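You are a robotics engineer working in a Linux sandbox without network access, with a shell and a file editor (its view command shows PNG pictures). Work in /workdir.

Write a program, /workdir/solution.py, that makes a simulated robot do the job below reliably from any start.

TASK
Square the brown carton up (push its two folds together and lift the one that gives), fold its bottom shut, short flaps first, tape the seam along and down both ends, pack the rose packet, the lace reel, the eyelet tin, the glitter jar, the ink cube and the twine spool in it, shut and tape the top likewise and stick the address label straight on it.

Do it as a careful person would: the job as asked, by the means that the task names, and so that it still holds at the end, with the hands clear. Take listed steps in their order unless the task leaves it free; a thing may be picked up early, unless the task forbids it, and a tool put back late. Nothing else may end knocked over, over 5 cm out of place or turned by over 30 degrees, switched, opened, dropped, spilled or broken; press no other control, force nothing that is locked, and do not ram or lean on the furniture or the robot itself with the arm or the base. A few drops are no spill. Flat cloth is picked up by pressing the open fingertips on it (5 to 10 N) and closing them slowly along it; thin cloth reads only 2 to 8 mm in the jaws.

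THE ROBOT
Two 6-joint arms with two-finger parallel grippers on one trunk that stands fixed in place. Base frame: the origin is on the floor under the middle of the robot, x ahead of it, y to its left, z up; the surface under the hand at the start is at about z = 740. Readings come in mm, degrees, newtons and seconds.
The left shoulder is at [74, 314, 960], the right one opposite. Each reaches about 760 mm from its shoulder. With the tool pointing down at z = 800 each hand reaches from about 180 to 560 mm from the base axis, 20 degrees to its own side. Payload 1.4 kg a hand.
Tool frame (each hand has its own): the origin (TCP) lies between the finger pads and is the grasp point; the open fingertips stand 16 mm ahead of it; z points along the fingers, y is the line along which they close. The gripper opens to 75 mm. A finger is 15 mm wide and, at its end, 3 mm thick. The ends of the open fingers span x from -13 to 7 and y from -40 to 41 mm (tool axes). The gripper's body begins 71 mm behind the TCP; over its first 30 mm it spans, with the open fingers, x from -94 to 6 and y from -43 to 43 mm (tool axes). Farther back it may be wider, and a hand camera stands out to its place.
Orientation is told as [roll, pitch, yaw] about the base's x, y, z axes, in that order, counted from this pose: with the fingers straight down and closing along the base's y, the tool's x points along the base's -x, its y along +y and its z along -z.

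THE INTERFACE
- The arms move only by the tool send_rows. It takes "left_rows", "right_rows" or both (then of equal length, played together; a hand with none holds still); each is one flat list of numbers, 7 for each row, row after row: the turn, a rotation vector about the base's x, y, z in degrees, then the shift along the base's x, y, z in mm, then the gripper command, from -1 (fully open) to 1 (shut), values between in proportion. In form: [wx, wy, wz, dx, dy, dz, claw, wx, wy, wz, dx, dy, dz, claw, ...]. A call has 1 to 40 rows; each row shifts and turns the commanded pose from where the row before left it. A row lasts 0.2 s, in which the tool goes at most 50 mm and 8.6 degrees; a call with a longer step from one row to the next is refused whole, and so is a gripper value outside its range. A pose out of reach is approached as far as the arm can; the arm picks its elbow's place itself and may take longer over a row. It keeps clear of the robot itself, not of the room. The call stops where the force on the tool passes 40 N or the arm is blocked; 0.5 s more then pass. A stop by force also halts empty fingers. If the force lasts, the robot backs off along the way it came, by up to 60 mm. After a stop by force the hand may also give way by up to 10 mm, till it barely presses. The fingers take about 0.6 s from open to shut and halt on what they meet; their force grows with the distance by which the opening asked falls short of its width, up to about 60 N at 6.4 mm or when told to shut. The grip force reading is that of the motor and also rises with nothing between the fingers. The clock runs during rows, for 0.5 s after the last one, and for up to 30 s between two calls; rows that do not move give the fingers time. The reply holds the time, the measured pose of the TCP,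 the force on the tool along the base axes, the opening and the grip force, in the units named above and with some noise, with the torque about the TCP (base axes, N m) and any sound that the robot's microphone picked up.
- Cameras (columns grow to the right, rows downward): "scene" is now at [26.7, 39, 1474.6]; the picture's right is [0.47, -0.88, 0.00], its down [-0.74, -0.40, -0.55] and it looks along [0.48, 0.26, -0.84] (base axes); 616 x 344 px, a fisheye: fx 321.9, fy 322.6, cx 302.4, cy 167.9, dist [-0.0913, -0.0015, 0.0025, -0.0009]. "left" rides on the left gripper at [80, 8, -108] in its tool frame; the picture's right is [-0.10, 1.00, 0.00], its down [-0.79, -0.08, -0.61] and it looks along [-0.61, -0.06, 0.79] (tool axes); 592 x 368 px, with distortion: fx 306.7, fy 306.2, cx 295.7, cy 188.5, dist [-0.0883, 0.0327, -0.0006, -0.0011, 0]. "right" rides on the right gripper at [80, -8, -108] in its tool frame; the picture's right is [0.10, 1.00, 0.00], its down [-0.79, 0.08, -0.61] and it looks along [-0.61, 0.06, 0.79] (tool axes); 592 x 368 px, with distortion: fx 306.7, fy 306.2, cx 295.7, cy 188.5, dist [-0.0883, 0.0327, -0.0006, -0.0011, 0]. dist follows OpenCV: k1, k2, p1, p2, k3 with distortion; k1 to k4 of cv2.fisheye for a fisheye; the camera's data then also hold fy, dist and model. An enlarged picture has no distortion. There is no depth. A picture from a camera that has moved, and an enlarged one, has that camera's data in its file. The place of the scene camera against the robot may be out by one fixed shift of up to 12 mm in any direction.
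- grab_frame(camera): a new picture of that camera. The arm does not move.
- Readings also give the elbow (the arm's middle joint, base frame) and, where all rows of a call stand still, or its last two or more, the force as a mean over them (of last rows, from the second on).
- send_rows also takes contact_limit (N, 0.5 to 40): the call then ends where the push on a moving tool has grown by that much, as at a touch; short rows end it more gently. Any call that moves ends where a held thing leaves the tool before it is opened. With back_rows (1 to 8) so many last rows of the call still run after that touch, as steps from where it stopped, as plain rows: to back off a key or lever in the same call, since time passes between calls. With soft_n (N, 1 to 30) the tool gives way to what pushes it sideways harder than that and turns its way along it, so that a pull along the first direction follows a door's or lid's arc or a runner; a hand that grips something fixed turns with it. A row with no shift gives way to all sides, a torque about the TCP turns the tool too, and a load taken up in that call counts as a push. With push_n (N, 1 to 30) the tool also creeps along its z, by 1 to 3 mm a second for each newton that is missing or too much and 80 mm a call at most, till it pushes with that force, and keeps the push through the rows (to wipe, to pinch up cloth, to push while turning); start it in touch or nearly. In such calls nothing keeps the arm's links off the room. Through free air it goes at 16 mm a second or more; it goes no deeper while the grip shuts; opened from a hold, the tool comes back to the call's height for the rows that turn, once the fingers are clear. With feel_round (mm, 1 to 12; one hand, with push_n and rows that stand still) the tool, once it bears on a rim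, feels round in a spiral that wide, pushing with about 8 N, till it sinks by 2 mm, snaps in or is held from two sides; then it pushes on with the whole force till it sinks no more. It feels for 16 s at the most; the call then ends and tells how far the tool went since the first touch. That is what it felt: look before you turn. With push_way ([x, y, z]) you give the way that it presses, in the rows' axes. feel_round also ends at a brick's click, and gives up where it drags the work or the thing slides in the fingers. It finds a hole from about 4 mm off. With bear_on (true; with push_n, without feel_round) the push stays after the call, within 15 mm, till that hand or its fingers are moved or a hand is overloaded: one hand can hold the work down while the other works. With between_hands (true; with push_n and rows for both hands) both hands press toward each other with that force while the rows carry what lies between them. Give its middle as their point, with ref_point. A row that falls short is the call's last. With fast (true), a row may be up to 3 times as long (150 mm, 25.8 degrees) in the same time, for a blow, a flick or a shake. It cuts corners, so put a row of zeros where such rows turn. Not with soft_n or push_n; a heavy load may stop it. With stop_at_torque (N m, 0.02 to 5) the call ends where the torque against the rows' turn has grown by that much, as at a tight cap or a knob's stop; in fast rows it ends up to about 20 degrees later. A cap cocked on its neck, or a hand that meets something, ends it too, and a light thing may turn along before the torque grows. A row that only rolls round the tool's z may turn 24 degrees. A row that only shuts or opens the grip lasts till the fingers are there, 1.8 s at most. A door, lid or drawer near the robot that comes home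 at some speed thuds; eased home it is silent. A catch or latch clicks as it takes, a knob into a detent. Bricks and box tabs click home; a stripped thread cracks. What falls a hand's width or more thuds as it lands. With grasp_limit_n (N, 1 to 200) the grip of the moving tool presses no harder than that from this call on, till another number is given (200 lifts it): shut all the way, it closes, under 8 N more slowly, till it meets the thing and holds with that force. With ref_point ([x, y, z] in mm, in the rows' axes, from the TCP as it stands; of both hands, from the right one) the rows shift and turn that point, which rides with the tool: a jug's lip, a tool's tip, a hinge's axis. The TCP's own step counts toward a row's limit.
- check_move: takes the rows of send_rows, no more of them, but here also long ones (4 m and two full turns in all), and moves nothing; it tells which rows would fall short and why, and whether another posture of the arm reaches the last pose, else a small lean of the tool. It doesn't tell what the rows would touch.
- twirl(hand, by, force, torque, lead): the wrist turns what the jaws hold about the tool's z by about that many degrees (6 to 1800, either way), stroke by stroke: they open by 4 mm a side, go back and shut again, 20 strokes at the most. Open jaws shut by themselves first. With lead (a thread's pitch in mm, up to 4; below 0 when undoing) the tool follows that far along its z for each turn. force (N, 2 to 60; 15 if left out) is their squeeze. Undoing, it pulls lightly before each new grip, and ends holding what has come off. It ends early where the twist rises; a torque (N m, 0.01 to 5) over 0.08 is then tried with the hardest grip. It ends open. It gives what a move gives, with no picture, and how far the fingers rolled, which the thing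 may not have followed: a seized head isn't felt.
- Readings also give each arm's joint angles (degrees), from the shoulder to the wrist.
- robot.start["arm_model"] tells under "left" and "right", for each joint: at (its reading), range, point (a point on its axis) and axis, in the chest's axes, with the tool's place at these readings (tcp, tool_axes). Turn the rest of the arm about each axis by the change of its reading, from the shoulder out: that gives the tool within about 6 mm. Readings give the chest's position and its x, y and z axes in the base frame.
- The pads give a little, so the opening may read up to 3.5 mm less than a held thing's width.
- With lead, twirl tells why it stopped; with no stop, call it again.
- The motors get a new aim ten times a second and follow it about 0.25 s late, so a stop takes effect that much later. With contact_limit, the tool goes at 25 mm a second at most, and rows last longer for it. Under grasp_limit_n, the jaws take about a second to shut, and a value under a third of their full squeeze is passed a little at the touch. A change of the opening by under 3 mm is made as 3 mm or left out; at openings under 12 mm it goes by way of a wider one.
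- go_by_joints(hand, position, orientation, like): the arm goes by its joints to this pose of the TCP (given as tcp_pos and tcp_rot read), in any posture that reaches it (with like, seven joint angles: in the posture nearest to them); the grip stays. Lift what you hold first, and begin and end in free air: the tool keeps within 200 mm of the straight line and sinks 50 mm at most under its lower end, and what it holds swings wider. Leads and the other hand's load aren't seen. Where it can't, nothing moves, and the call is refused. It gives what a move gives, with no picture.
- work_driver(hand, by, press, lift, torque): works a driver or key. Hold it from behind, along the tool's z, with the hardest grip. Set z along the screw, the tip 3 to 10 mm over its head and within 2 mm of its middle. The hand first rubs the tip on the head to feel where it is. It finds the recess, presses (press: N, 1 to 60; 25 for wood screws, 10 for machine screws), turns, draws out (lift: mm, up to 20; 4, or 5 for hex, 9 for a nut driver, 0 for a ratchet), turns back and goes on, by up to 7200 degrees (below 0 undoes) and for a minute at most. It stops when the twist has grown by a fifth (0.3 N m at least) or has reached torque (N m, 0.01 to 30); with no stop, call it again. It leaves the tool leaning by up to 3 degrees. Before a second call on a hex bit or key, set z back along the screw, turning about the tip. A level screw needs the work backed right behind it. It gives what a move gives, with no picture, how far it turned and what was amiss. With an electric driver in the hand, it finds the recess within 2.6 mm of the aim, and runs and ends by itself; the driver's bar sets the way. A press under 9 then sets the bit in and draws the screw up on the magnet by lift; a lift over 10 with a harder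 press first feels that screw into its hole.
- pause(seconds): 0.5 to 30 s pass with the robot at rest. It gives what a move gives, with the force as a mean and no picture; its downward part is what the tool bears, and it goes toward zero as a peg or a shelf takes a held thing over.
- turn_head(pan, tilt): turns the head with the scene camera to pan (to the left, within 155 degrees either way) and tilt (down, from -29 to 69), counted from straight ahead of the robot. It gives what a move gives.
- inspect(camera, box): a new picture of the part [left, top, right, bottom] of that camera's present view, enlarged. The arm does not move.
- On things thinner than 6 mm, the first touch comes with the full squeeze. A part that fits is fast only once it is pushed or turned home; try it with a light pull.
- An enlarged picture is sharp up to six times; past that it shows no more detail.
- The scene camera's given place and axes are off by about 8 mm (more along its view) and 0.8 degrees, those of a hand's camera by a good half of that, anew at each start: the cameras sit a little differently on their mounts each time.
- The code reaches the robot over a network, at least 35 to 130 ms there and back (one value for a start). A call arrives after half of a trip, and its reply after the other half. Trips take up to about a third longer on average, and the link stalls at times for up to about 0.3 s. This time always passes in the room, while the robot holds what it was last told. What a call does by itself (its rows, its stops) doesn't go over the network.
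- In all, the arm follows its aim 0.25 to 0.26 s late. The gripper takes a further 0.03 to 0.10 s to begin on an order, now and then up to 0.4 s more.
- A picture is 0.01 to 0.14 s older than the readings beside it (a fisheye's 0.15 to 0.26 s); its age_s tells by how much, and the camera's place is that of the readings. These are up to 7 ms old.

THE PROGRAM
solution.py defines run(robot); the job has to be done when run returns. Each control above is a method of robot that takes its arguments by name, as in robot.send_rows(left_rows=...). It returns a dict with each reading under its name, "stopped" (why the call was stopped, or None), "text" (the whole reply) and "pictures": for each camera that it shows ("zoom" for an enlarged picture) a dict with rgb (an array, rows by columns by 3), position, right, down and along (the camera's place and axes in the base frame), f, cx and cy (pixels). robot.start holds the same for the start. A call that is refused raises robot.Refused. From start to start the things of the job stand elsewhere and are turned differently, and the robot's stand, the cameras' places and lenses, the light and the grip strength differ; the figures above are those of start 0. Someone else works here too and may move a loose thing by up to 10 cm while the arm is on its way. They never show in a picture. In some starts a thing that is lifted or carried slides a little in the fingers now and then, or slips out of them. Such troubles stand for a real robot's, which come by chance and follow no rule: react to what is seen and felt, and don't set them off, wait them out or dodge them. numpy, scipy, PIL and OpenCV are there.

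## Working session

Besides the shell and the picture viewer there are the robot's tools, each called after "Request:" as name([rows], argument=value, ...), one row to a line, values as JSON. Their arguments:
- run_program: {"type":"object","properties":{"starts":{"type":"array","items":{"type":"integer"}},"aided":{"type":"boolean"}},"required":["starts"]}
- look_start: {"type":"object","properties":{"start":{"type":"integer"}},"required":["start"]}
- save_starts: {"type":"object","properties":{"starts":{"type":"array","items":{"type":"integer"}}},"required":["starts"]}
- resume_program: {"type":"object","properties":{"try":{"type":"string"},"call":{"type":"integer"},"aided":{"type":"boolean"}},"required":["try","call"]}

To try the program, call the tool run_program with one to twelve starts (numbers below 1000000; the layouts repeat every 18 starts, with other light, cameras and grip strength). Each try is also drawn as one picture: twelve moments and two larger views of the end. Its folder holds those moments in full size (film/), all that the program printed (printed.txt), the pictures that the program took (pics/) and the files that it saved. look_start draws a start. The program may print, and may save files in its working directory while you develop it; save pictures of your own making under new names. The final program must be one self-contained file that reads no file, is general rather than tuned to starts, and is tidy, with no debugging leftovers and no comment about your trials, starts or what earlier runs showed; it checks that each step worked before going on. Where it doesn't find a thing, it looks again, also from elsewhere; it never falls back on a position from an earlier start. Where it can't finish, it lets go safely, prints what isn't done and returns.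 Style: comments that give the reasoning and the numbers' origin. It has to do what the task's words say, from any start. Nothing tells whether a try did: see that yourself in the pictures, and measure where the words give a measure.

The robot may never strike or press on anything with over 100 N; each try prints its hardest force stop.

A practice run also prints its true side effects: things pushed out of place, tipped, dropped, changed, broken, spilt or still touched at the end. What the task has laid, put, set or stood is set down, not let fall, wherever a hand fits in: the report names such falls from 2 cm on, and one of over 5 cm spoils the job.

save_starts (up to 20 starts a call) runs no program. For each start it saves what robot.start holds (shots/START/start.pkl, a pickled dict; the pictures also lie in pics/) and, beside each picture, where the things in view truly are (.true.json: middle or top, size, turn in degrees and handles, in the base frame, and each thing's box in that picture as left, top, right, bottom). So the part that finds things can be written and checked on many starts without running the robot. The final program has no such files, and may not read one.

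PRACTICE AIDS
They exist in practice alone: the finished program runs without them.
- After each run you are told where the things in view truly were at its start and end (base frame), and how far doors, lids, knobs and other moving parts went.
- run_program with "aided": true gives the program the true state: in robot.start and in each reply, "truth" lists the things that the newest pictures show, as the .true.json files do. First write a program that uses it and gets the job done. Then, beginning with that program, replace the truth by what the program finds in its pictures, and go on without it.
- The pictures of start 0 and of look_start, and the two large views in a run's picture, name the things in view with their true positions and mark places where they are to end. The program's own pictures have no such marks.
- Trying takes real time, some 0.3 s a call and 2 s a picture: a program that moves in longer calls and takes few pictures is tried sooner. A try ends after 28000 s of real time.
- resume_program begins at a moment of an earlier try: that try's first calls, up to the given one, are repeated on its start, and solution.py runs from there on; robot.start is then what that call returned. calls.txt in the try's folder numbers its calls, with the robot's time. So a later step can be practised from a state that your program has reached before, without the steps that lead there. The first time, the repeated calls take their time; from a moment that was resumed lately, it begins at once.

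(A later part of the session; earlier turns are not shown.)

```bash
cd /workdir; cat src/12_tape.py
```

```text
# --------------------------------------------------------------------------------- taping

GUN_BALLS = vec((-45, 0, 0, 18), (0, 0, 0, 18), (55, 30, 0, 30), (127, 28, 0, 56), (185, -15, 0, 38), (228, -22, 0, 36))
ON_WALL = LENGTH / 2 + BOARD + ROLLER_RADIUS
RIPS = 18                             # tape leaves its roll audibly every 20 mm: 12 times on top, 3 on each end


class GunGrip:
    """How the right hand holds the gun's handle: `along` it, and leaning toward the roller.

    It comes from above while the gun lies `rolled` over; for reach it may be `askew` round the handle.
    """

    def __init__(self, along, lean, camera_side, rolled=0, askew=0):
        self.camera_side, self.rolled, self.askew = camera_side, rolled, askew
        self.axes = turn(EX, -rolled) @ tool_axes(vec(sin(lean), 0, -cos(lean)), camera_side * EX)
        self.tip = along * EX + TIP_AHEAD * self.axes[:, 2]
        self.width = 30 if rolled % 180 else 22
        self.opening = self.width + 34

    def laying(self):
        """The same hold for laying the gun down.  One that lay rolled over is turned so far that it
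        topples onto its plate, or from its back onto its reel; the lower finger has little room then."""
        other = copy.copy(self)
        other.askew, other.rolled = 0, {0: 0, 90: 30, 180: 257, 270: -25, -90: -25}[self.rolled]
        other.opening = 46 if self.rolled else self.opening     # the handle's diagonal is 38
        return other

    def at(self, origin, axes, borne=1):
        aim = Aim(origin + axes @ self.tip, axes @ self.axes)
        return aim.pushing(borne * GUN_WEIGHT * EZ, origin + axes @ GUN_MIDDLE)

    def lying(self, place, lift=0, borne=0):
        origin, axes = Gun.resting(place, self.rolled)
        return self.at(origin + (lift + 4 * bool(self.rolled % 90)) * EZ, axes @ turn(EX, self.askew), borne)

    def rolling(self, roller, axes, force=ZERO):
        return self.at(roller - axes @ ROLLER, axes).pushing(force, roller)

    def gun_in(self, pose):
        """The gun's origin and axes, given the hand's pose."""
        axes = pose.axes @ self.axes.T
        return pose.tip - axes @ self.tip, axes

    def cargo(self):
        return np.c_[(GUN_BALLS[:, :3] - self.tip) @ self.axes, GUN_BALLS[:, 3]]


# Taping needs the camera toward the roller, and for that the gun has to lie turned to the left.
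# As it lies at first it takes another grip, more upright the nearer it is to the base plate.
TAPING_GRIP = GunGrip(40, 22, 1)
CARRYING_GRIPS = [GunGrip(30, lean, -1) for lean in (25, 12, 0, -10, 35)]


class Taping(Folding):
    """Handles the tape gun.  It is drawn toward the robot, nose down."""

    gun_home = gun_rest = None        # where it belongs, and where it waits between the seams
    gun_as_taken = None
    passes, taped = 0, False          # over the seam in hand, and whether the last one sounded right
    rolling = 9                       # N on the roller; tape takes hold from about 6 N

    def gun_ease(self, grip, *places, spare=2):
        """Room for a grip on the gun.  A few mm too little can be borne, but a want of reach cannot."""
        aims = [grip.lying(place, *at) for place in places for at in ((), (90,), (45, 1))]
        aims += [aims[0].back(45), aims[1].back(45)] if grip.rolled % 90 else []
        reach = min(self.right.solve(aim.tip, aim.axes)[1] for aim in aims)
        return min(self.fits(self.right, aims, grip.opening, [self.gun.name]), 10 * (reach - spare))

    def carrying_grip(self, *places):
        return max(CARRYING_GRIPS, key=lambda grip: min(12, self.gun_ease(grip, *places)))

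    def room_for_gun(self, place):
        terrain, radii = self.rig.terrain, GUN_BALLS[:, 3]
        centres = place(0, 0, TABLE + 10) + GUN_BALLS[:, :3] @ place.axes.T
        return min((terrain.distance(centres) - radii).min(),
                   (self.rig.obstacles["feeder"][0].distance(centres) - radii).min(),
                   (norm((centres - self.work)[:, :2]) - radii).min() - 150,                   # the turning carton
                   terrain.read(terrain.to_edge, centres[3:]).min() - 25)

    def choose_gun_rest(self):
        """A free place beside the work where both grips reach the gun."""
        grips, rated = (self.carrying_grip(self.gun.place), TAPING_GRIP), []
        for x, y, yaw in grid(np.arange(250, 400, 15), np.arange(-500, -360, 15), (55, 65, 75)).reshape(-1, 3):
            place = Place(vec(x, y, 0), yaw)
            room = self.room_for_gun(place)
            if room > 3:
                rated.append((min(room, 15, *(self.gun_ease(grip, place) for grip in grips))
                              - norm(place.centre - vec(300, -410, 0)) / 50 - abs(yaw - 65) / 10, place))
        rating, place = max(rated, key=lambda pair: pair[0], default=(-9, None))
        if rating < -2:
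            raise Trouble("there is no room to lay the tape gun ready")
        return place

    def see_gun(self):
        gun = self.gun
        if not gun.fallen and not gun.rolled:
            with contextlib.suppress(Trouble):
                return self.look_for(gun)
        self.rig.park()
        view = self.eyes.survey((170, -820), (830, -60))
        gun.rolled, place = self.eyes.find_fallen_gun(view, gun, vec(420, -430, 0), self.carton.plates())
        self.note(gun, place)
        if not gun.rolled:
            self.look_for(gun)

    def plan_gun_move(self, goal):
        """A grip and a place: the goal itself, or for a gun that lies badly a stage on the way there."""
        gun, arm = self.gun, self.right
        grip = self.carrying_grip(gun.place, goal)
        if not gun.rolled and self.gun_ease(grip, gun.place, goal) > -3:
            return grip, goal

        def takes(grip):
            aim = grip.lying(gun.place)
            centres, radii = arm.balls(arm.solve(aim.tip, aim.axes)[0], grip.opening)
            return self.gun_ease(grip, gun.place) > -2 and (gun.blocks()[1].distance(centres) - radii).min() > -8

        grips = {}
        for along, askew, side, lean in itertools.product((25, 0, -25), (0, 12, -12, 24, -24), (-1, 1), (25, 12, 0, 38, -12, -25, 50, 62)):
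            if (side, lean) not in grips and (along + 62) * sin(lean) < 56 and takes(grip := GunGrip(along, lean, side, gun.rolled, askew)):
                grips[side, lean] = grip
        places = [Place(vec(x, y, 0), yaw) for x, y, yaw in
                  grid(np.arange(260, 540, 35), np.arange(-580, -220, 40), np.arange(-175, 180, 20)).reshape(-1, 3)]
        for least in (30, 5):                                   # a gun that topples needs room
            for place in sorted(places, key=lambda place: np.dot(place.off(self.gun_rest), (1, 2))):
                if self.room_for_gun(place) > least:
                    for grip in grips.values():
                        if self.gun_ease(grip.laying(), place) > 0:
                            return grip, place
        raise Trouble("the tape gun lies where the hand gets no hold on it")

    def take_gun(self, grip):
        rig, arm, gun = self.rig, self.right, self.gun
        for _ in range(3):
            # The fingers hide the gun from the hand's camera unless the hand stands off to that side.
            lookout = grip.lying(gun.place, 135).shifted(70 * grip.camera_side * gun.place.u + 20 * gun.place.v)
            if gun.rolled or arm.room(lookout) < 0:
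                rig.travel(arm, grip.lying(gun.place, 90), grip.opening)
                break
            rig.travel(arm, lookout, FULL_OPEN)
            if self.still_there(arm, gun):
                break
        if self.gun_ease(grip, gun.place, spare=-0.5) < -5:
            raise Trouble("the tape gun has been moved out of this grip's reach")
        self.gun_home = self.gun_home or gun.place
        arm.jaws = grip.opening
        rig.move(arm, grip.lying(gun.place, 80), grip.lying(gun.place, 40), step=20)
        rig.settle(arm, within=1)
        rig.move(arm, grip.lying(gun.place))
        rig.settle(arm, within=1.5)
        if grip.askew:                                          # the jaws roll it straight, and that lifts it
            rig.grip(arm, 0, GENTLE)
            rig.shift(arm, 12 * EZ, step=4)
        if abs(rig.grip(arm, 0) - grip.width) > 4 + abs(grip.askew) / 3:
            raise Trouble("the fingers missed the tape gun's handle")
        self.gun_as_taken = self.gun_in_hand()
        rig.move(arm, grip.lying(gun.place, 15 if grip.askew else 3, 1), grip.lying(gun.place, 60, 1), step=8, rest=1)
        arm.take(gun, grip.cargo(), functools.partial(self.lay_gun, grip, gun.place))
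        rig.obstacles[gun.name] = []

    def gun_in_hand(self):
        """The red of the reel and the handle's end in the hand's picture; it changes if the gun slides."""
        view = self.eyes.take(self.right)
        return self.eyes.likeness(view, view.rgb[:150], GLARING_RED) > 0.5

    def lay_gun(self, grip, place):
        rig, arm = self.rig, self.right
        rig.travel(arm, grip.lying(place, 60, 1))
        rig.move(arm, grip.lying(place, 30, 1))
        rig.settle(arm, within=1.5)
        # It meets the table early if it has slid in the fingers.
        rig.move(arm, grip.lying(place, 0, 1), grip.lying(place), step=4, may_stop=True, contact_limit=20)
        rig.grip(arm, grip.opening)
        arm.release()
        self.gun.rolled = grip.rolled
        self.note(self.gun, place)
        if grip.rolled % 90:
            rig.move(arm, max((arm.aim.back(far) for far in (110, 90, 70, 45)), key=lambda aim: min(arm.room(aim), 1)), may_stop=True)
        rig.shift(arm, 90 * EZ, step=20, may_stop=True)

    def bring_gun(self, goal):
        for _ in range(6):
            self.see_gun()
            distance, twist = self.gun.place.off(goal)
            if distance < 18 and twist < 8 and not self.gun.rolled:
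                return
            grip, place = self.plan_gun_move(goal)
            self.take_gun(grip)
            self.lay_gun(grip.laying(), place)
        raise Trouble("the tape gun does not come to lie where it is wanted")

    def return_gun(self):
        self.bring_gun(self.gun_home)

    def tape_shut(self, centre):
        """Folds the long flaps and tapes them; False if both jam on the short ones."""
        if not self.gun_home:
            self.see_gun()
            self.gun_rest = self.choose_gun_rest()
        self.bring_gun(self.gun_rest)
        if not self.taped:
            if not self.shut_longs(centre):
                return False
            self.take_gun(TAPING_GRIP)
            self.passes += 1
            self.taped = self.tape_seam() >= RIPS or self.passes > 1
            self.lay_gun(TAPING_GRIP, self.gun_rest)
        self.see_carton()
        taped, self.taped = self.taped and self.taped_share() > 0.9, False
        if not taped:
            self.rolling = max(self.rolling, 12)
            raise Trouble("the tape did not take hold all the way")
        self.passes = 0
        return True

    def shut_longs(self, centre):
        folded = self.see_longs()
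        if max(folded.values()) < 30:
            self.crease_longs()
            folded = self.see_longs()
        if max(folded.values()) < 30:
            return False
        distance, twist = self.seam().off(Place(centre, 0))
        reach = self.right.room(TAPING_GRIP.rolling(*self.roller_at(ON_WALL + 16, -54, 75)))
        if min(folded.values()) > 30 and (distance > 25 or twist > 9 or reach < 5):
            self.slide_to(Place(centre, 0))
        self.hold_shut(folded)
        return True

    def taped_share(self):
        """On how much of the upper seam the scene camera sees tape, which is yellower than the flaps."""
        place = self.seam()
        points = place.centre + grid(np.arange(-108, 109, 9), (-8, 8, -60, 60), [self.carton.top])[:, :, 0] @ place.axes.T
        view = self.eyes.take(around=[place(u, v, self.carton.top) for u in (-140, 140) for v in (-110, 110)])
        yellow = self.eyes.hues(view, sample(view.rgb, view.pixels(points)))[..., 1]
        return np.mean(yellow[:, :2].min(1) - np.median(yellow[:, 2:]) > 0.17)

    def hold_down(self, v):
        """Sets the shut left hand on the carton's top, `v` to the left of the seam."""
        rig, place = self.rig, self.seam()
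        aim = Aim(place(-40, v, self.carton.top + 3), leaning(-place.v, 46, -place.u))
        rig.move(self.left, aim.shifted(20 * EZ), aim.shifted(6 * EZ), step=10)
        rig.bear(self.left, aim, -20 * EZ)
        return self.left.aim

    def roller_at(self, u, z, slope):
        """The roller's middle, `z` above the seam, and the axes of the gun with its handle raised by `slope`."""
        place = self.seam()
        return place(u, 0, self.carton.top + z), place.axes @ turn(EY, slope) @ turn(EX, 90)

    def tape_seam(self):
        """Up the far wall, along the top and down the near wall; tells how many rips were heard."""
        rig, left, right, place, grip = self.rig, self.left, self.right, self.seam(), TAPING_GRIP
        drift = np.zeros((2, 3))      # a shift and a turn that keep the roller on its track
        before = rig.heard("rip")

        def roll(u, z, slope, push=ZERO, step=4):
            roller, axes = self.roller_at(u, z, slope)
            rig.follow({right: [grip.rolling(roller + drift[0], spin(drift[1]) @ axes, push)],
                        left: [hold.pushing(-0.7 * at_height(push, 0))]}, step=step)
            origin, axes = grip.gun_in(right.pose)
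            missing = roller - origin - axes @ ROLLER
            if right.width < 15:
                raise Trouble("the tape gun slipped out of the fingers")
            if norm(missing) > 25:                              # it keeps within 10 mm
                raise Trouble("the tape gun's roller does not find the carton where it should be")
            drift[0] = np.clip(drift[0] + 0.5 * (missing - push * (missing @ push) / (push @ push + 1e-9)), -12, 12)
            drift[1] = np.clip(drift[1] + 0.5 * np.degrees(np.cross(axes[:, 2], -place.v)), -5, 5)
            self.rolled(grip, u, z, slope, (round(push @ place.u), round(push[2])), drift.ravel())
            return -missing[2]

        def press(way, due, *stops):
            """Rolls a stretch, and once more and harder if the rips that are due have not come."""
            while True:
                for stop in stops:
                    roll(*stop, self.rolling * way)
                if rig.heard("rip") - before >= due or self.rolling >= 15:
                    return
                self.rolling += 3

        def along_top(*pairs):
            for pair in pairs:
                press(-EZ, 3 + (122 - pair[-1]) // 20, *[(u, ROLLER_RADIUS, np.interp(u, (-108, 60), (40, 70))) for u in pair])

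        hold = left.aim.pushing(-6 * EZ)
        roller, axes = self.roller_at(120, 40, 60)
        rig.travel(right, grip.rolling(roller - 130 * place.v, axes))
        for stop in ((135, 36, 60), (162, 10, 63), (157, -25, 71), (152, -54, 75)):
            roll(*stop, step=15)
        self.score = (self.gun_in_hand() ^ self.gun_as_taken).sum() / self.gun_as_taken.sum()
        self.mark("slid%.2f" % self.score)
        if self.score > 0.3:
            raise Trouble("the tape gun has slid in the fingers")
        roll(ON_WALL, -54, 75, -3 * place.u)
        for due, heights in enumerate(((-54,), (-46, -37, -28), (-21, -14)), 1):
            press(-place.u, due, *[(ON_WALL, z, 75) for z in heights])
        # The end walls jut out under the flaps, and a roller that cuts a corner gets caught there.
        roll(ON_WALL, -12, 74, -place.u)
        roll(ON_WALL + 3, 18, 68, step=6)
        roll(106, 20, 68, step=6)
        roll(106, ROLLER_RADIUS, 70, -4 * EZ)
        along_top((104, 90), (76, 62))
        self.mark("half")
        # The tape holds the flaps now, and the left hand makes way.
        rig.lift_off(left, 20 * EZ + 12 * place.v)
        left.jaws = 0
        rig.shift(left, 50 * place.v)
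        hold = self.hold_down(60)
        along_top(*np.linspace(48, -108, 12).reshape(-1, 2))
        # Pressed on within 8 mm of the top, the roller climbs back over the edge; so the top is felt.
        level = roll(-112, ROLLER_RADIUS, 40, -EZ)
        rig.lift_off(left, 20 * EZ)
        hold = self.hold_down(12)                               # held aside, the carton would turn away
        roll(-ON_WALL - 4, 14, 40, step=6)
        roll(-ON_WALL - 10, level - 16, 40, step=6)
        roll(-ON_WALL, level - 15, 40, 3 * place.u)
        for due, heights in enumerate(((-16,), (-24, -34), (-43, -52)), RIPS - 2):
            press(place.u, due, *[(-ON_WALL, level + z, 42) for z in heights])
        self.mark("near")
        rips = rig.heard("rip") - before
        for slope in (48, 54, 60):                              # this brings the blade down on the tape
            roll(-ON_WALL, level - 49, slope, 5 * place.u)
        for u, z in ((-150, -50), (-165, -20), (-165, 40)):
            roll(u, z, 62, step=8)
        rig.lift_off(left, 60 * EZ + 60 * place.v)
        self.mark("taped")
        return rips

    def rolled(self, *a):
        pass
```

```bash
cd /workdir; cat src/15_job.py src/08_setup.py; cat dev2/mk.py dev2/s1.py dev2/stage.py dev2/ed.py
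```

```text
# -------------------------------------------------------------------------------- the job

class Job(Labelling):
    """Puts the steps in order.  Each begins with a look, so it can be tried again."""

    def shut_and_tape(self, centre, lift):
        for deepest in (158, 163, 166):
            self.attempt(self.bring, 90, self.carton.place.centre, lift)
            self.attempt(self.fold_shorts, deepest)
            self.attempt(self.bring, 180, centre, lift)
            if self.attempt(self.tape_shut, centre):
                return
        raise Trouble("the long flaps jam on the short ones")

    def steps(self):
        attempt = self.attempt
        return [("finding the things", lambda: (attempt(self.calibrate), attempt(self.survey))),
                ("making room", lambda: attempt(self.make_room)),
                ("squaring the carton up", lambda: attempt(self.erect, tries=4)),
                ("shutting and taping the bottom", lambda: self.shut_and_tape(self.work, 16)),
                ("turning the carton over", lambda: attempt(self.turn_over)),
                *[(f"packing the {name}", functools.partial(attempt, self.pack, item))
                  for name in PLACES for item in self.items if item.name == name],
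                # Filled, it is slid, not lifted; farther left, the gun gets down its lower near end.
                ("shutting and taping the top", lambda: self.shut_and_tape(vec(WORK_X + 12, 28, 0), 2)),
                ("putting the tape gun back", lambda: attempt(self.return_gun)),
                ("sticking the label on", lambda: attempt(self.stick_label))]


def run(robot):
    job = Job(robot)
    steps = job.steps()
    try:
        while steps:
            steps[0][1]()
            steps.pop(0)
        job.rig.park()
        print("The carton is packed, taped and labelled.")
    except (Trouble, robot.Refused, ValueError) as trouble:
        print(f"Giving up: {trouble}.  Not done: {', '.join(name for name, _ in steps)}.")


# ---------------------------------------------------------------------------- getting ready

class Setup:
    """What the robot knows of the table, and how it comes to know it."""

    def __init__(self, robot):
        self.rig = Rig(robot)
        self.eyes = Eyes(self.rig)
        self.left, self.right = self.rig.arms
        *self.items, self.gun, self.label = things_of_the_job()
        self.carton = None

    def attempt(self, step, *args, tries=3):
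        """Does a step; if it fails, gets the hands clear and tries again."""
        for left in reversed(range(tries)):
            try:
                return step(*args)
            except (Trouble, self.rig.robot.Refused, ValueError) as trouble:       # the last from a fit to an empty picture
                print(f"At {self.rig.reply['clock']:.0f} s: {trouble}.")
                self.withdraw()
                if not left:
                    raise

    def withdraw(self):
        """Lets go of what they grip, backs both hands off, puts back what they carry, and parks them."""
        rig = self.rig
        rig.wait(2)                                             # jaws that have lost something shut by then
        for arm in rig.arms[::-1]:                              # the left hand tends to be the one that holds
            if arm.put_back and arm.width < 15:
                arm.held.fallen = True
                arm.release()
            if not arm.put_back and arm.width > arm.jaws + 1.5:
                rig.grip(arm, min(arm.width + 32, FULL_OPEN))
            rig.back_off(arm)
        for arm in rig.arms * 2:                                # one may have to wait for the other
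            with contextlib.suppress(Trouble):
                if arm.put_back:
                    arm.put_back()
                rig.park(arm)

    def note(self, thing, place):
        """Remembers where a thing lies, or with None that it has left the table."""
        thing.place, thing.fallen = place, False
        self.rig.obstacles[thing.name] = thing.blocks() if place else []

    def note_carton(self, carton):
        self.carton = carton
        self.rig.obstacles["carton"] = carton.plates()

    def calibrate(self):
        """Both hands look at the flat carton from many postures; that shows their errors."""
        rig, eyes = self.rig, self.eyes
        rig.park()
        rig.read(rig.robot.turn_head(**HEAD))
        eyes.latest.clear()
        rig.obstacles["back"] = [Block(vec(900, 0, 900), np.eye(3), (340, 900, 300))]
        place = eyes.find_flat_carton()
        halves = [[place(u + a, b, TABLE) for a in (-135, 135) for b in (-165, 165)] for u in (-15, 185)]
        views = [eyes.take(around=half) for half in halves]
        outline, normals = flat_outline()
        beside = place.centre + ((outline + 25 * normals) * (1, 1, 0) + TABLE * EZ) @ place.axes.T
        for arm in rig.arms:
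            for joints in eyes.viewpoints(arm, place, 15):
                try:
                    rig.travel(arm, Aim(*arm.chain(joints)[:2]), FULL_OPEN)
                except Trouble:
                    continue                                    # one view less does no harm
                views.append(eyes.take(arm))
            rig.park(arm)
            eyes.learn_table([view for view in views if view.arm is arm], beside)
        if place.off(eyes.find_flat_carton())[0] > 8:
            raise Trouble("the carton was moved while the cameras looked at it")
        self.views = views
        self.note_carton(Carton(eyes.calibrate(views, place), lying=True, corner=2))
        for arm in rig.arms:
            rig.forget_aim(arm, told=arm.told)

    def survey(self):
        """Finds everything on the table."""
        rig, eyes = self.rig, self.eyes
        rig.park()
        view = self.view = eyes.survey()
        known = self.carton.plates()
        searches = [(self.gun, vec(390, -500, 0), (220, 260), (-45, 55)), (self.label, vec(650, -280, 0), (190, 240), None)]
        for thing, centre, reach, yaws in searches + [(item, vec(470, 70, 0), (290, 420), None) for item in self.items]:
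            self.note(thing, eyes.find(view, thing, centre, reach, yaws, taken=known))
            if thing.place is None:
                raise Trouble(f"the {thing.name} is not to be seen")
            if thing is not self.label:
                known += thing.blocks()
        feeder = self.feeder()
        rig.obstacles["feeder"] = [Block(feeder(25, 0, TABLE + 36), feeder.axes, (61, 63, 36))]
        rig.terrain = Terrain(eyes, view, known + rig.obstacles["feeder"])
        # The instruction card leans back from 485 mm behind the table's near edge.
        rig.obstacles["back"] = [Block(vec(rig.terrain.near_edge + 700, 0, 880), np.eye(3), (200, 900, 140))]

    def feeder(self):
        """The label's place, with u pointing into its feeder."""
        return Place(self.label.place.centre, wrap(self.label.place.yaw, 180))
#!/usr/bin/env python3
"mk.py STAGES.py [last] [run checkpoint]: joins src and the harness into solution.py"
import sys,glob,base64,zlib,re,pickle,py_compile
a=sys.argv[1:]; src=''.join(open(f).read() for f in sorted(glob.glob('/workdir/src/[0-9]*.py')))
top=re.findall(r'^class (\w+)',src,re.M)[-1]; state=''
if len(a)>3:
    raw=open(f'/workdir/runs/{a[2]}/k_{a[3]}.pkl','rb').read(); state=base64.b64encode(zlib.compress(raw)).decode(); print('resume',a[2],'call',dict(pickle.loads(raw)[1])['n'])
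d='/workdir/dev2/'
open('/workdir/solution.py','w').write(src+open(d+'spy.py').read()+f'TOP={top}\nLAST={a[1] if len(a)>1 else None!r}\nSTATE={state!r}\nFIRST={a[4] if len(a)>4 else None!r}\n'+open(d+'stage.py').read()+open(d+'s1.py').read()+(open(d+a[0]).read() if a[0]!='s1.py' else ''))
py_compile.compile('/workdir/solution.py',doraise=True)
NAMES=['find','room','square','bottom','over','spool','packet','jar','cube','tin','reel','top','gun','label']
def show(j):
    j.rig.park(); c=j.carton; v=j.eyes.take(around=[c.place(a,b,z) for a in(-170,170) for b in(-130,130) for z in (TABLE,c.top)]); cv2.imwrite(f'z{j.rig.robot.n:03d}.png',v.rgb[...,::-1])
def run(robot):
    play(robot,lambda j:[(n,lambda j,f=f:f()) for n,(_,f) in zip(NAMES,j.steps())]+[('show',show)]+MORE)
MORE=[]
TRIES=2
ABBR=lambda n:''.join(w[0] for w in n.split()[2:])
_follow=Rig.follow
def follow(s,paths,**k):
    try: return _follow(s,paths,**k)
    finally:
        if VERBOSE[0]: log('    f',s.robot.n,*[f'{a.name[0]} {a.aim.tip} F{a.aim.force} lag{a.lag} read{vec(*s.reply[a.name+"_wrist_force"]).round()} w{a.width}' for a in paths],*s.sounds[follow.n:]); follow.n=len(s.sounds)
follow.n=0; Rig.follow=follow; VERBOSE=[False]
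def loud(f):
    def g(j):
        VERBOSE[0]=True
        try: f(j)
        finally: VERBOSE[0]=False
    return g
class Dev(TOP):
    pics=0
    def mark(s,word):
        spy=s.rig.robot
        if not spy.truth: log('  @',word,spy.n); return
        r=spy.grab_frame(camera='scene'); cv2.imwrite(f'm{spy.n:03d}_{word}.png',r['pictures']['scene']['rgb'][...,::-1]); c=spy.now.get('brown carton')
        log('  @',word,spy.n,'t%.0f'%spy.clock,*((c['centre'],c['yaw'],c['tilt']) if c else ()),*['%s=%g'%(ABBR(k),t['now']) for k,t in spy.now.items() if k.startswith('brown carton') and 'now' in t and abs(t['now'])>2 and k[13:]!='back wall'],
            *[f'| {a.name[0]} {a.lag} F{vec(*s.rig.reply[a.name+"_wrist_force"]).round()} w{a.width}' for a in s.rig.arms if np.abs(a.joints-PARKED).max()>6])
    def see_flat_carton(s):
        p=super().see_flat_carton(); log('  flat',p.centre[:2],round(p.yaw,1),s.rig.robot.now.get('brown carton',{}).get('centre')); return p
    def see_carton(s,*a,**k):
        expected=s.carton
        try: c=super().see_carton(*a,**k)
        finally:
            if hasattr(s.eyes,'seen'):
                v,px,good=s.eyes.seen; im=v.rgb.copy()
                for p,g in zip(px,good): cv2.circle(im,(int(p[0]+.5),int(p[1]+.5)),1,(0,255,255) if g else (255,0,0),-1)
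                cv2.imwrite(f'c{s.rig.robot.n:03d}.png',im[...,::-1]); pickle.dump(freeze(dict(view=v,expected=expected,a=a,hues=s.eyes.table_hues,q=[x.reading for x in s.rig.arms])),open(f'c{s.rig.robot.n:03d}.pkl','wb')); del s.eyes.seen
        log('  see',s.rig.robot.n,c.place.centre[:2],'%.1f corner %.1f'%(c.place.yaw,c.corner),vec(*c.short),vec(*c.long),'on end'*c.on_end,'score %.2f'%s.eyes.score,'off %.0f %.0f'%expected.place.off(c.place)); s.mark('seen'); return c
    def pick(s,g):
        ok=super().pick(g); log('  pick',g.thing.name,g.arm.name,g.pitch,ok,g.arm.width,'score %.2f'%s.eyes.score,s.rig.robot.n); return ok
    def attempt(s,step,*a,**k):
        r=super().attempt(step,*a,tries=TRIES); log(' ok',step.__name__,s.rig.robot.n,'t%.0f'%s.rig.robot.clock); return r
    def withdraw(s):
        log(*[l.strip()[19:60] for l in traceback.format_exc().splitlines() if l.startswith('  File')][1:]); s.mark('trouble'); super().withdraw()
    def still_there(s,arm,thing):
        old=thing.place; ok=super().still_there(arm,thing)
        if not ok or thing is s.gun: log('  still',thing.name,ok,'score %.2f'%s.eyes.score,'off %.0f %.0f'%old.off(thing.place))
        return ok
    def survey(s):
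        super().survey(); pickle.dump(freeze(s.view),open('survey.pkl','wb'))
    def taped_share(s):
        r=super().taped_share(); log('  tape share %.2f'%r,'rips',s.rig.heard('rip')); return r
    def put(s,g,p): super().put(g,p); log('  put',p.centre[:2])
    def drag(s,arm,a,b,*k): log('  drag',a.centre[:2],round(a.yaw,1),b.centre[:2],round(b.yaw,1),k); loud(lambda j:TOP.drag(s,arm,a,b,*k))(s)
def print(*a): log('PRINT',*a)
def checkpoint(job,name):
    drop=lambda d,*k:{a:b for a,b in d.items() if a not in k}
    e=drop(vars(job.eyes),'seen'); e['latest']={}
    S=dict(job=drop(vars(job),'views','view'),rig=drop(vars(job.rig),'reply'),eyes=e,arms=[vars(a) for a in job.rig.arms],n=job.rig.robot.n,name=name,truth=job.rig.robot.truth)
    pickle.dump(freeze(S),open(f'k_{name}.pkl','wb')); log('==',name,'call',S['n'],'t%.0f'%job.rig.robot.clock)
def play(robot,stages):
    spy=Spy(robot); job=Dev(spy); t0=time.time(); first=0
    if STATE: import zlib; D=restore(job,pickle.loads(zlib.decompress(base64.b64decode(STATE)))); spy.n=D['n']
    stages=stages(job)
    if STATE:
        first=[k for k,_ in stages].index(FIRST) if FIRST else [k for k,_ in stages].index(D['name'])+1
    try:
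        for name,f in stages[first:]:
            f(job); checkpoint(job,name)
            if name==LAST: break
    except Exception: log('\n'.join([l[:200] for l in traceback.format_exc().splitlines() if l.startswith('  File') or not l.startswith(' ')][-6:])); job.mark('fail'); checkpoint(job,'fail')
    log('real %.0f'%(time.time()-t0))
def _look(s,word):
    v=s.eyes.take(s.right); n=s.rig.robot.n; cv2.imwrite(f'h{n:03d}_{word}.png',v.rgb[...,::-1]); t=s.rig.robot.now.get('red tape gun')
    pickle.dump(freeze(dict(view=v,pose=s.right.pose,gun=t,hues=s.eyes.table_hues)),open(f'h{n:03d}.pkl','wb'))
    log('  look',word,n,'lag',s.right.lag,'w',s.right.width,*((t['centre'],t['handles'],t['yaw'],t['tilt']) if t else ()))
def _rolled(s,grip,u,z,e,F,drift):
    O,G=grip.gun_in(s.right.pose); p=s.seam(); d=(O+G@ROLLER-p(0,0,s.carton.top))@p.axes; r=s.rig
    log('   %3d %6.1f %5.1f %2d %-8s-> u %6.1f v %4.1f z %5.1f e %4.1f'%(r.robot.n,u,z,e,F,*d,np.degrees(np.arcsin(-G[2,0]))),drift,'L',s.left.lag.round(),*[l.split('heard')[1] for l in r.sounds[_rolled.n:]]); _rolled.n=len(r.sounds)
_rolled.n=0; Dev.look=_look; Dev.rolled=_rolled
def _packed(s,thing,v,found):
    n=s.rig.robot.n; cv2.imwrite(f'p{n:03d}.png',v.rgb[...,::-1]); box=s.crosswise(); T=s.rig.robot.now
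    pickle.dump(freeze(dict(view=v,box=box,truth=T,hues=s.eyes.table_hues,name=thing.name)),open(f'p{n:03d}.pkl','wb'))
    c=T.get('brown carton inside'); log('  found',thing.name,n,found and (found.centre-box.centre)@box.axes,'score %.2f'%s.eyes.score)
    if c: o=Place(vec(*(c.get('centre') or c.get('top'))),-90+wrap(c['yaw']+90,180)); log('  truly',*[f"| {i.name[-4:]} {(vec(*T[i.name]['centre'])-o(0,0,FLOOR+i.height/2))@o.axes} {T[i.name]['tilt']}" for i in s.items if i.name in T and norm((T[i.name]['centre']-o.centre)[:2])<130])
Dev.packed=_packed
def sub(f,a,b,n=1):
    f=f if '/' in f else '/workdir/src/'+f+('' if f.endswith('.py') else '.py')
    s=open(f).read(); assert s.count(a)>=1,(f,a[:60]); open(f,'w').write(s.replace(a,b) if n==0 else s.replace(a,b,n))
def cut(f,a,z,b):
    "replace from a up to (not including) z"
    f=f if '/' in f else '/workdir/src/'+f+('' if f.endswith('.py') else '.py')
    s=open(f).read(); i=s.index(a); j=s.index(z,i+1) if z else len(s); open(f,'w').write(s[:i]+b+s[j:])
```

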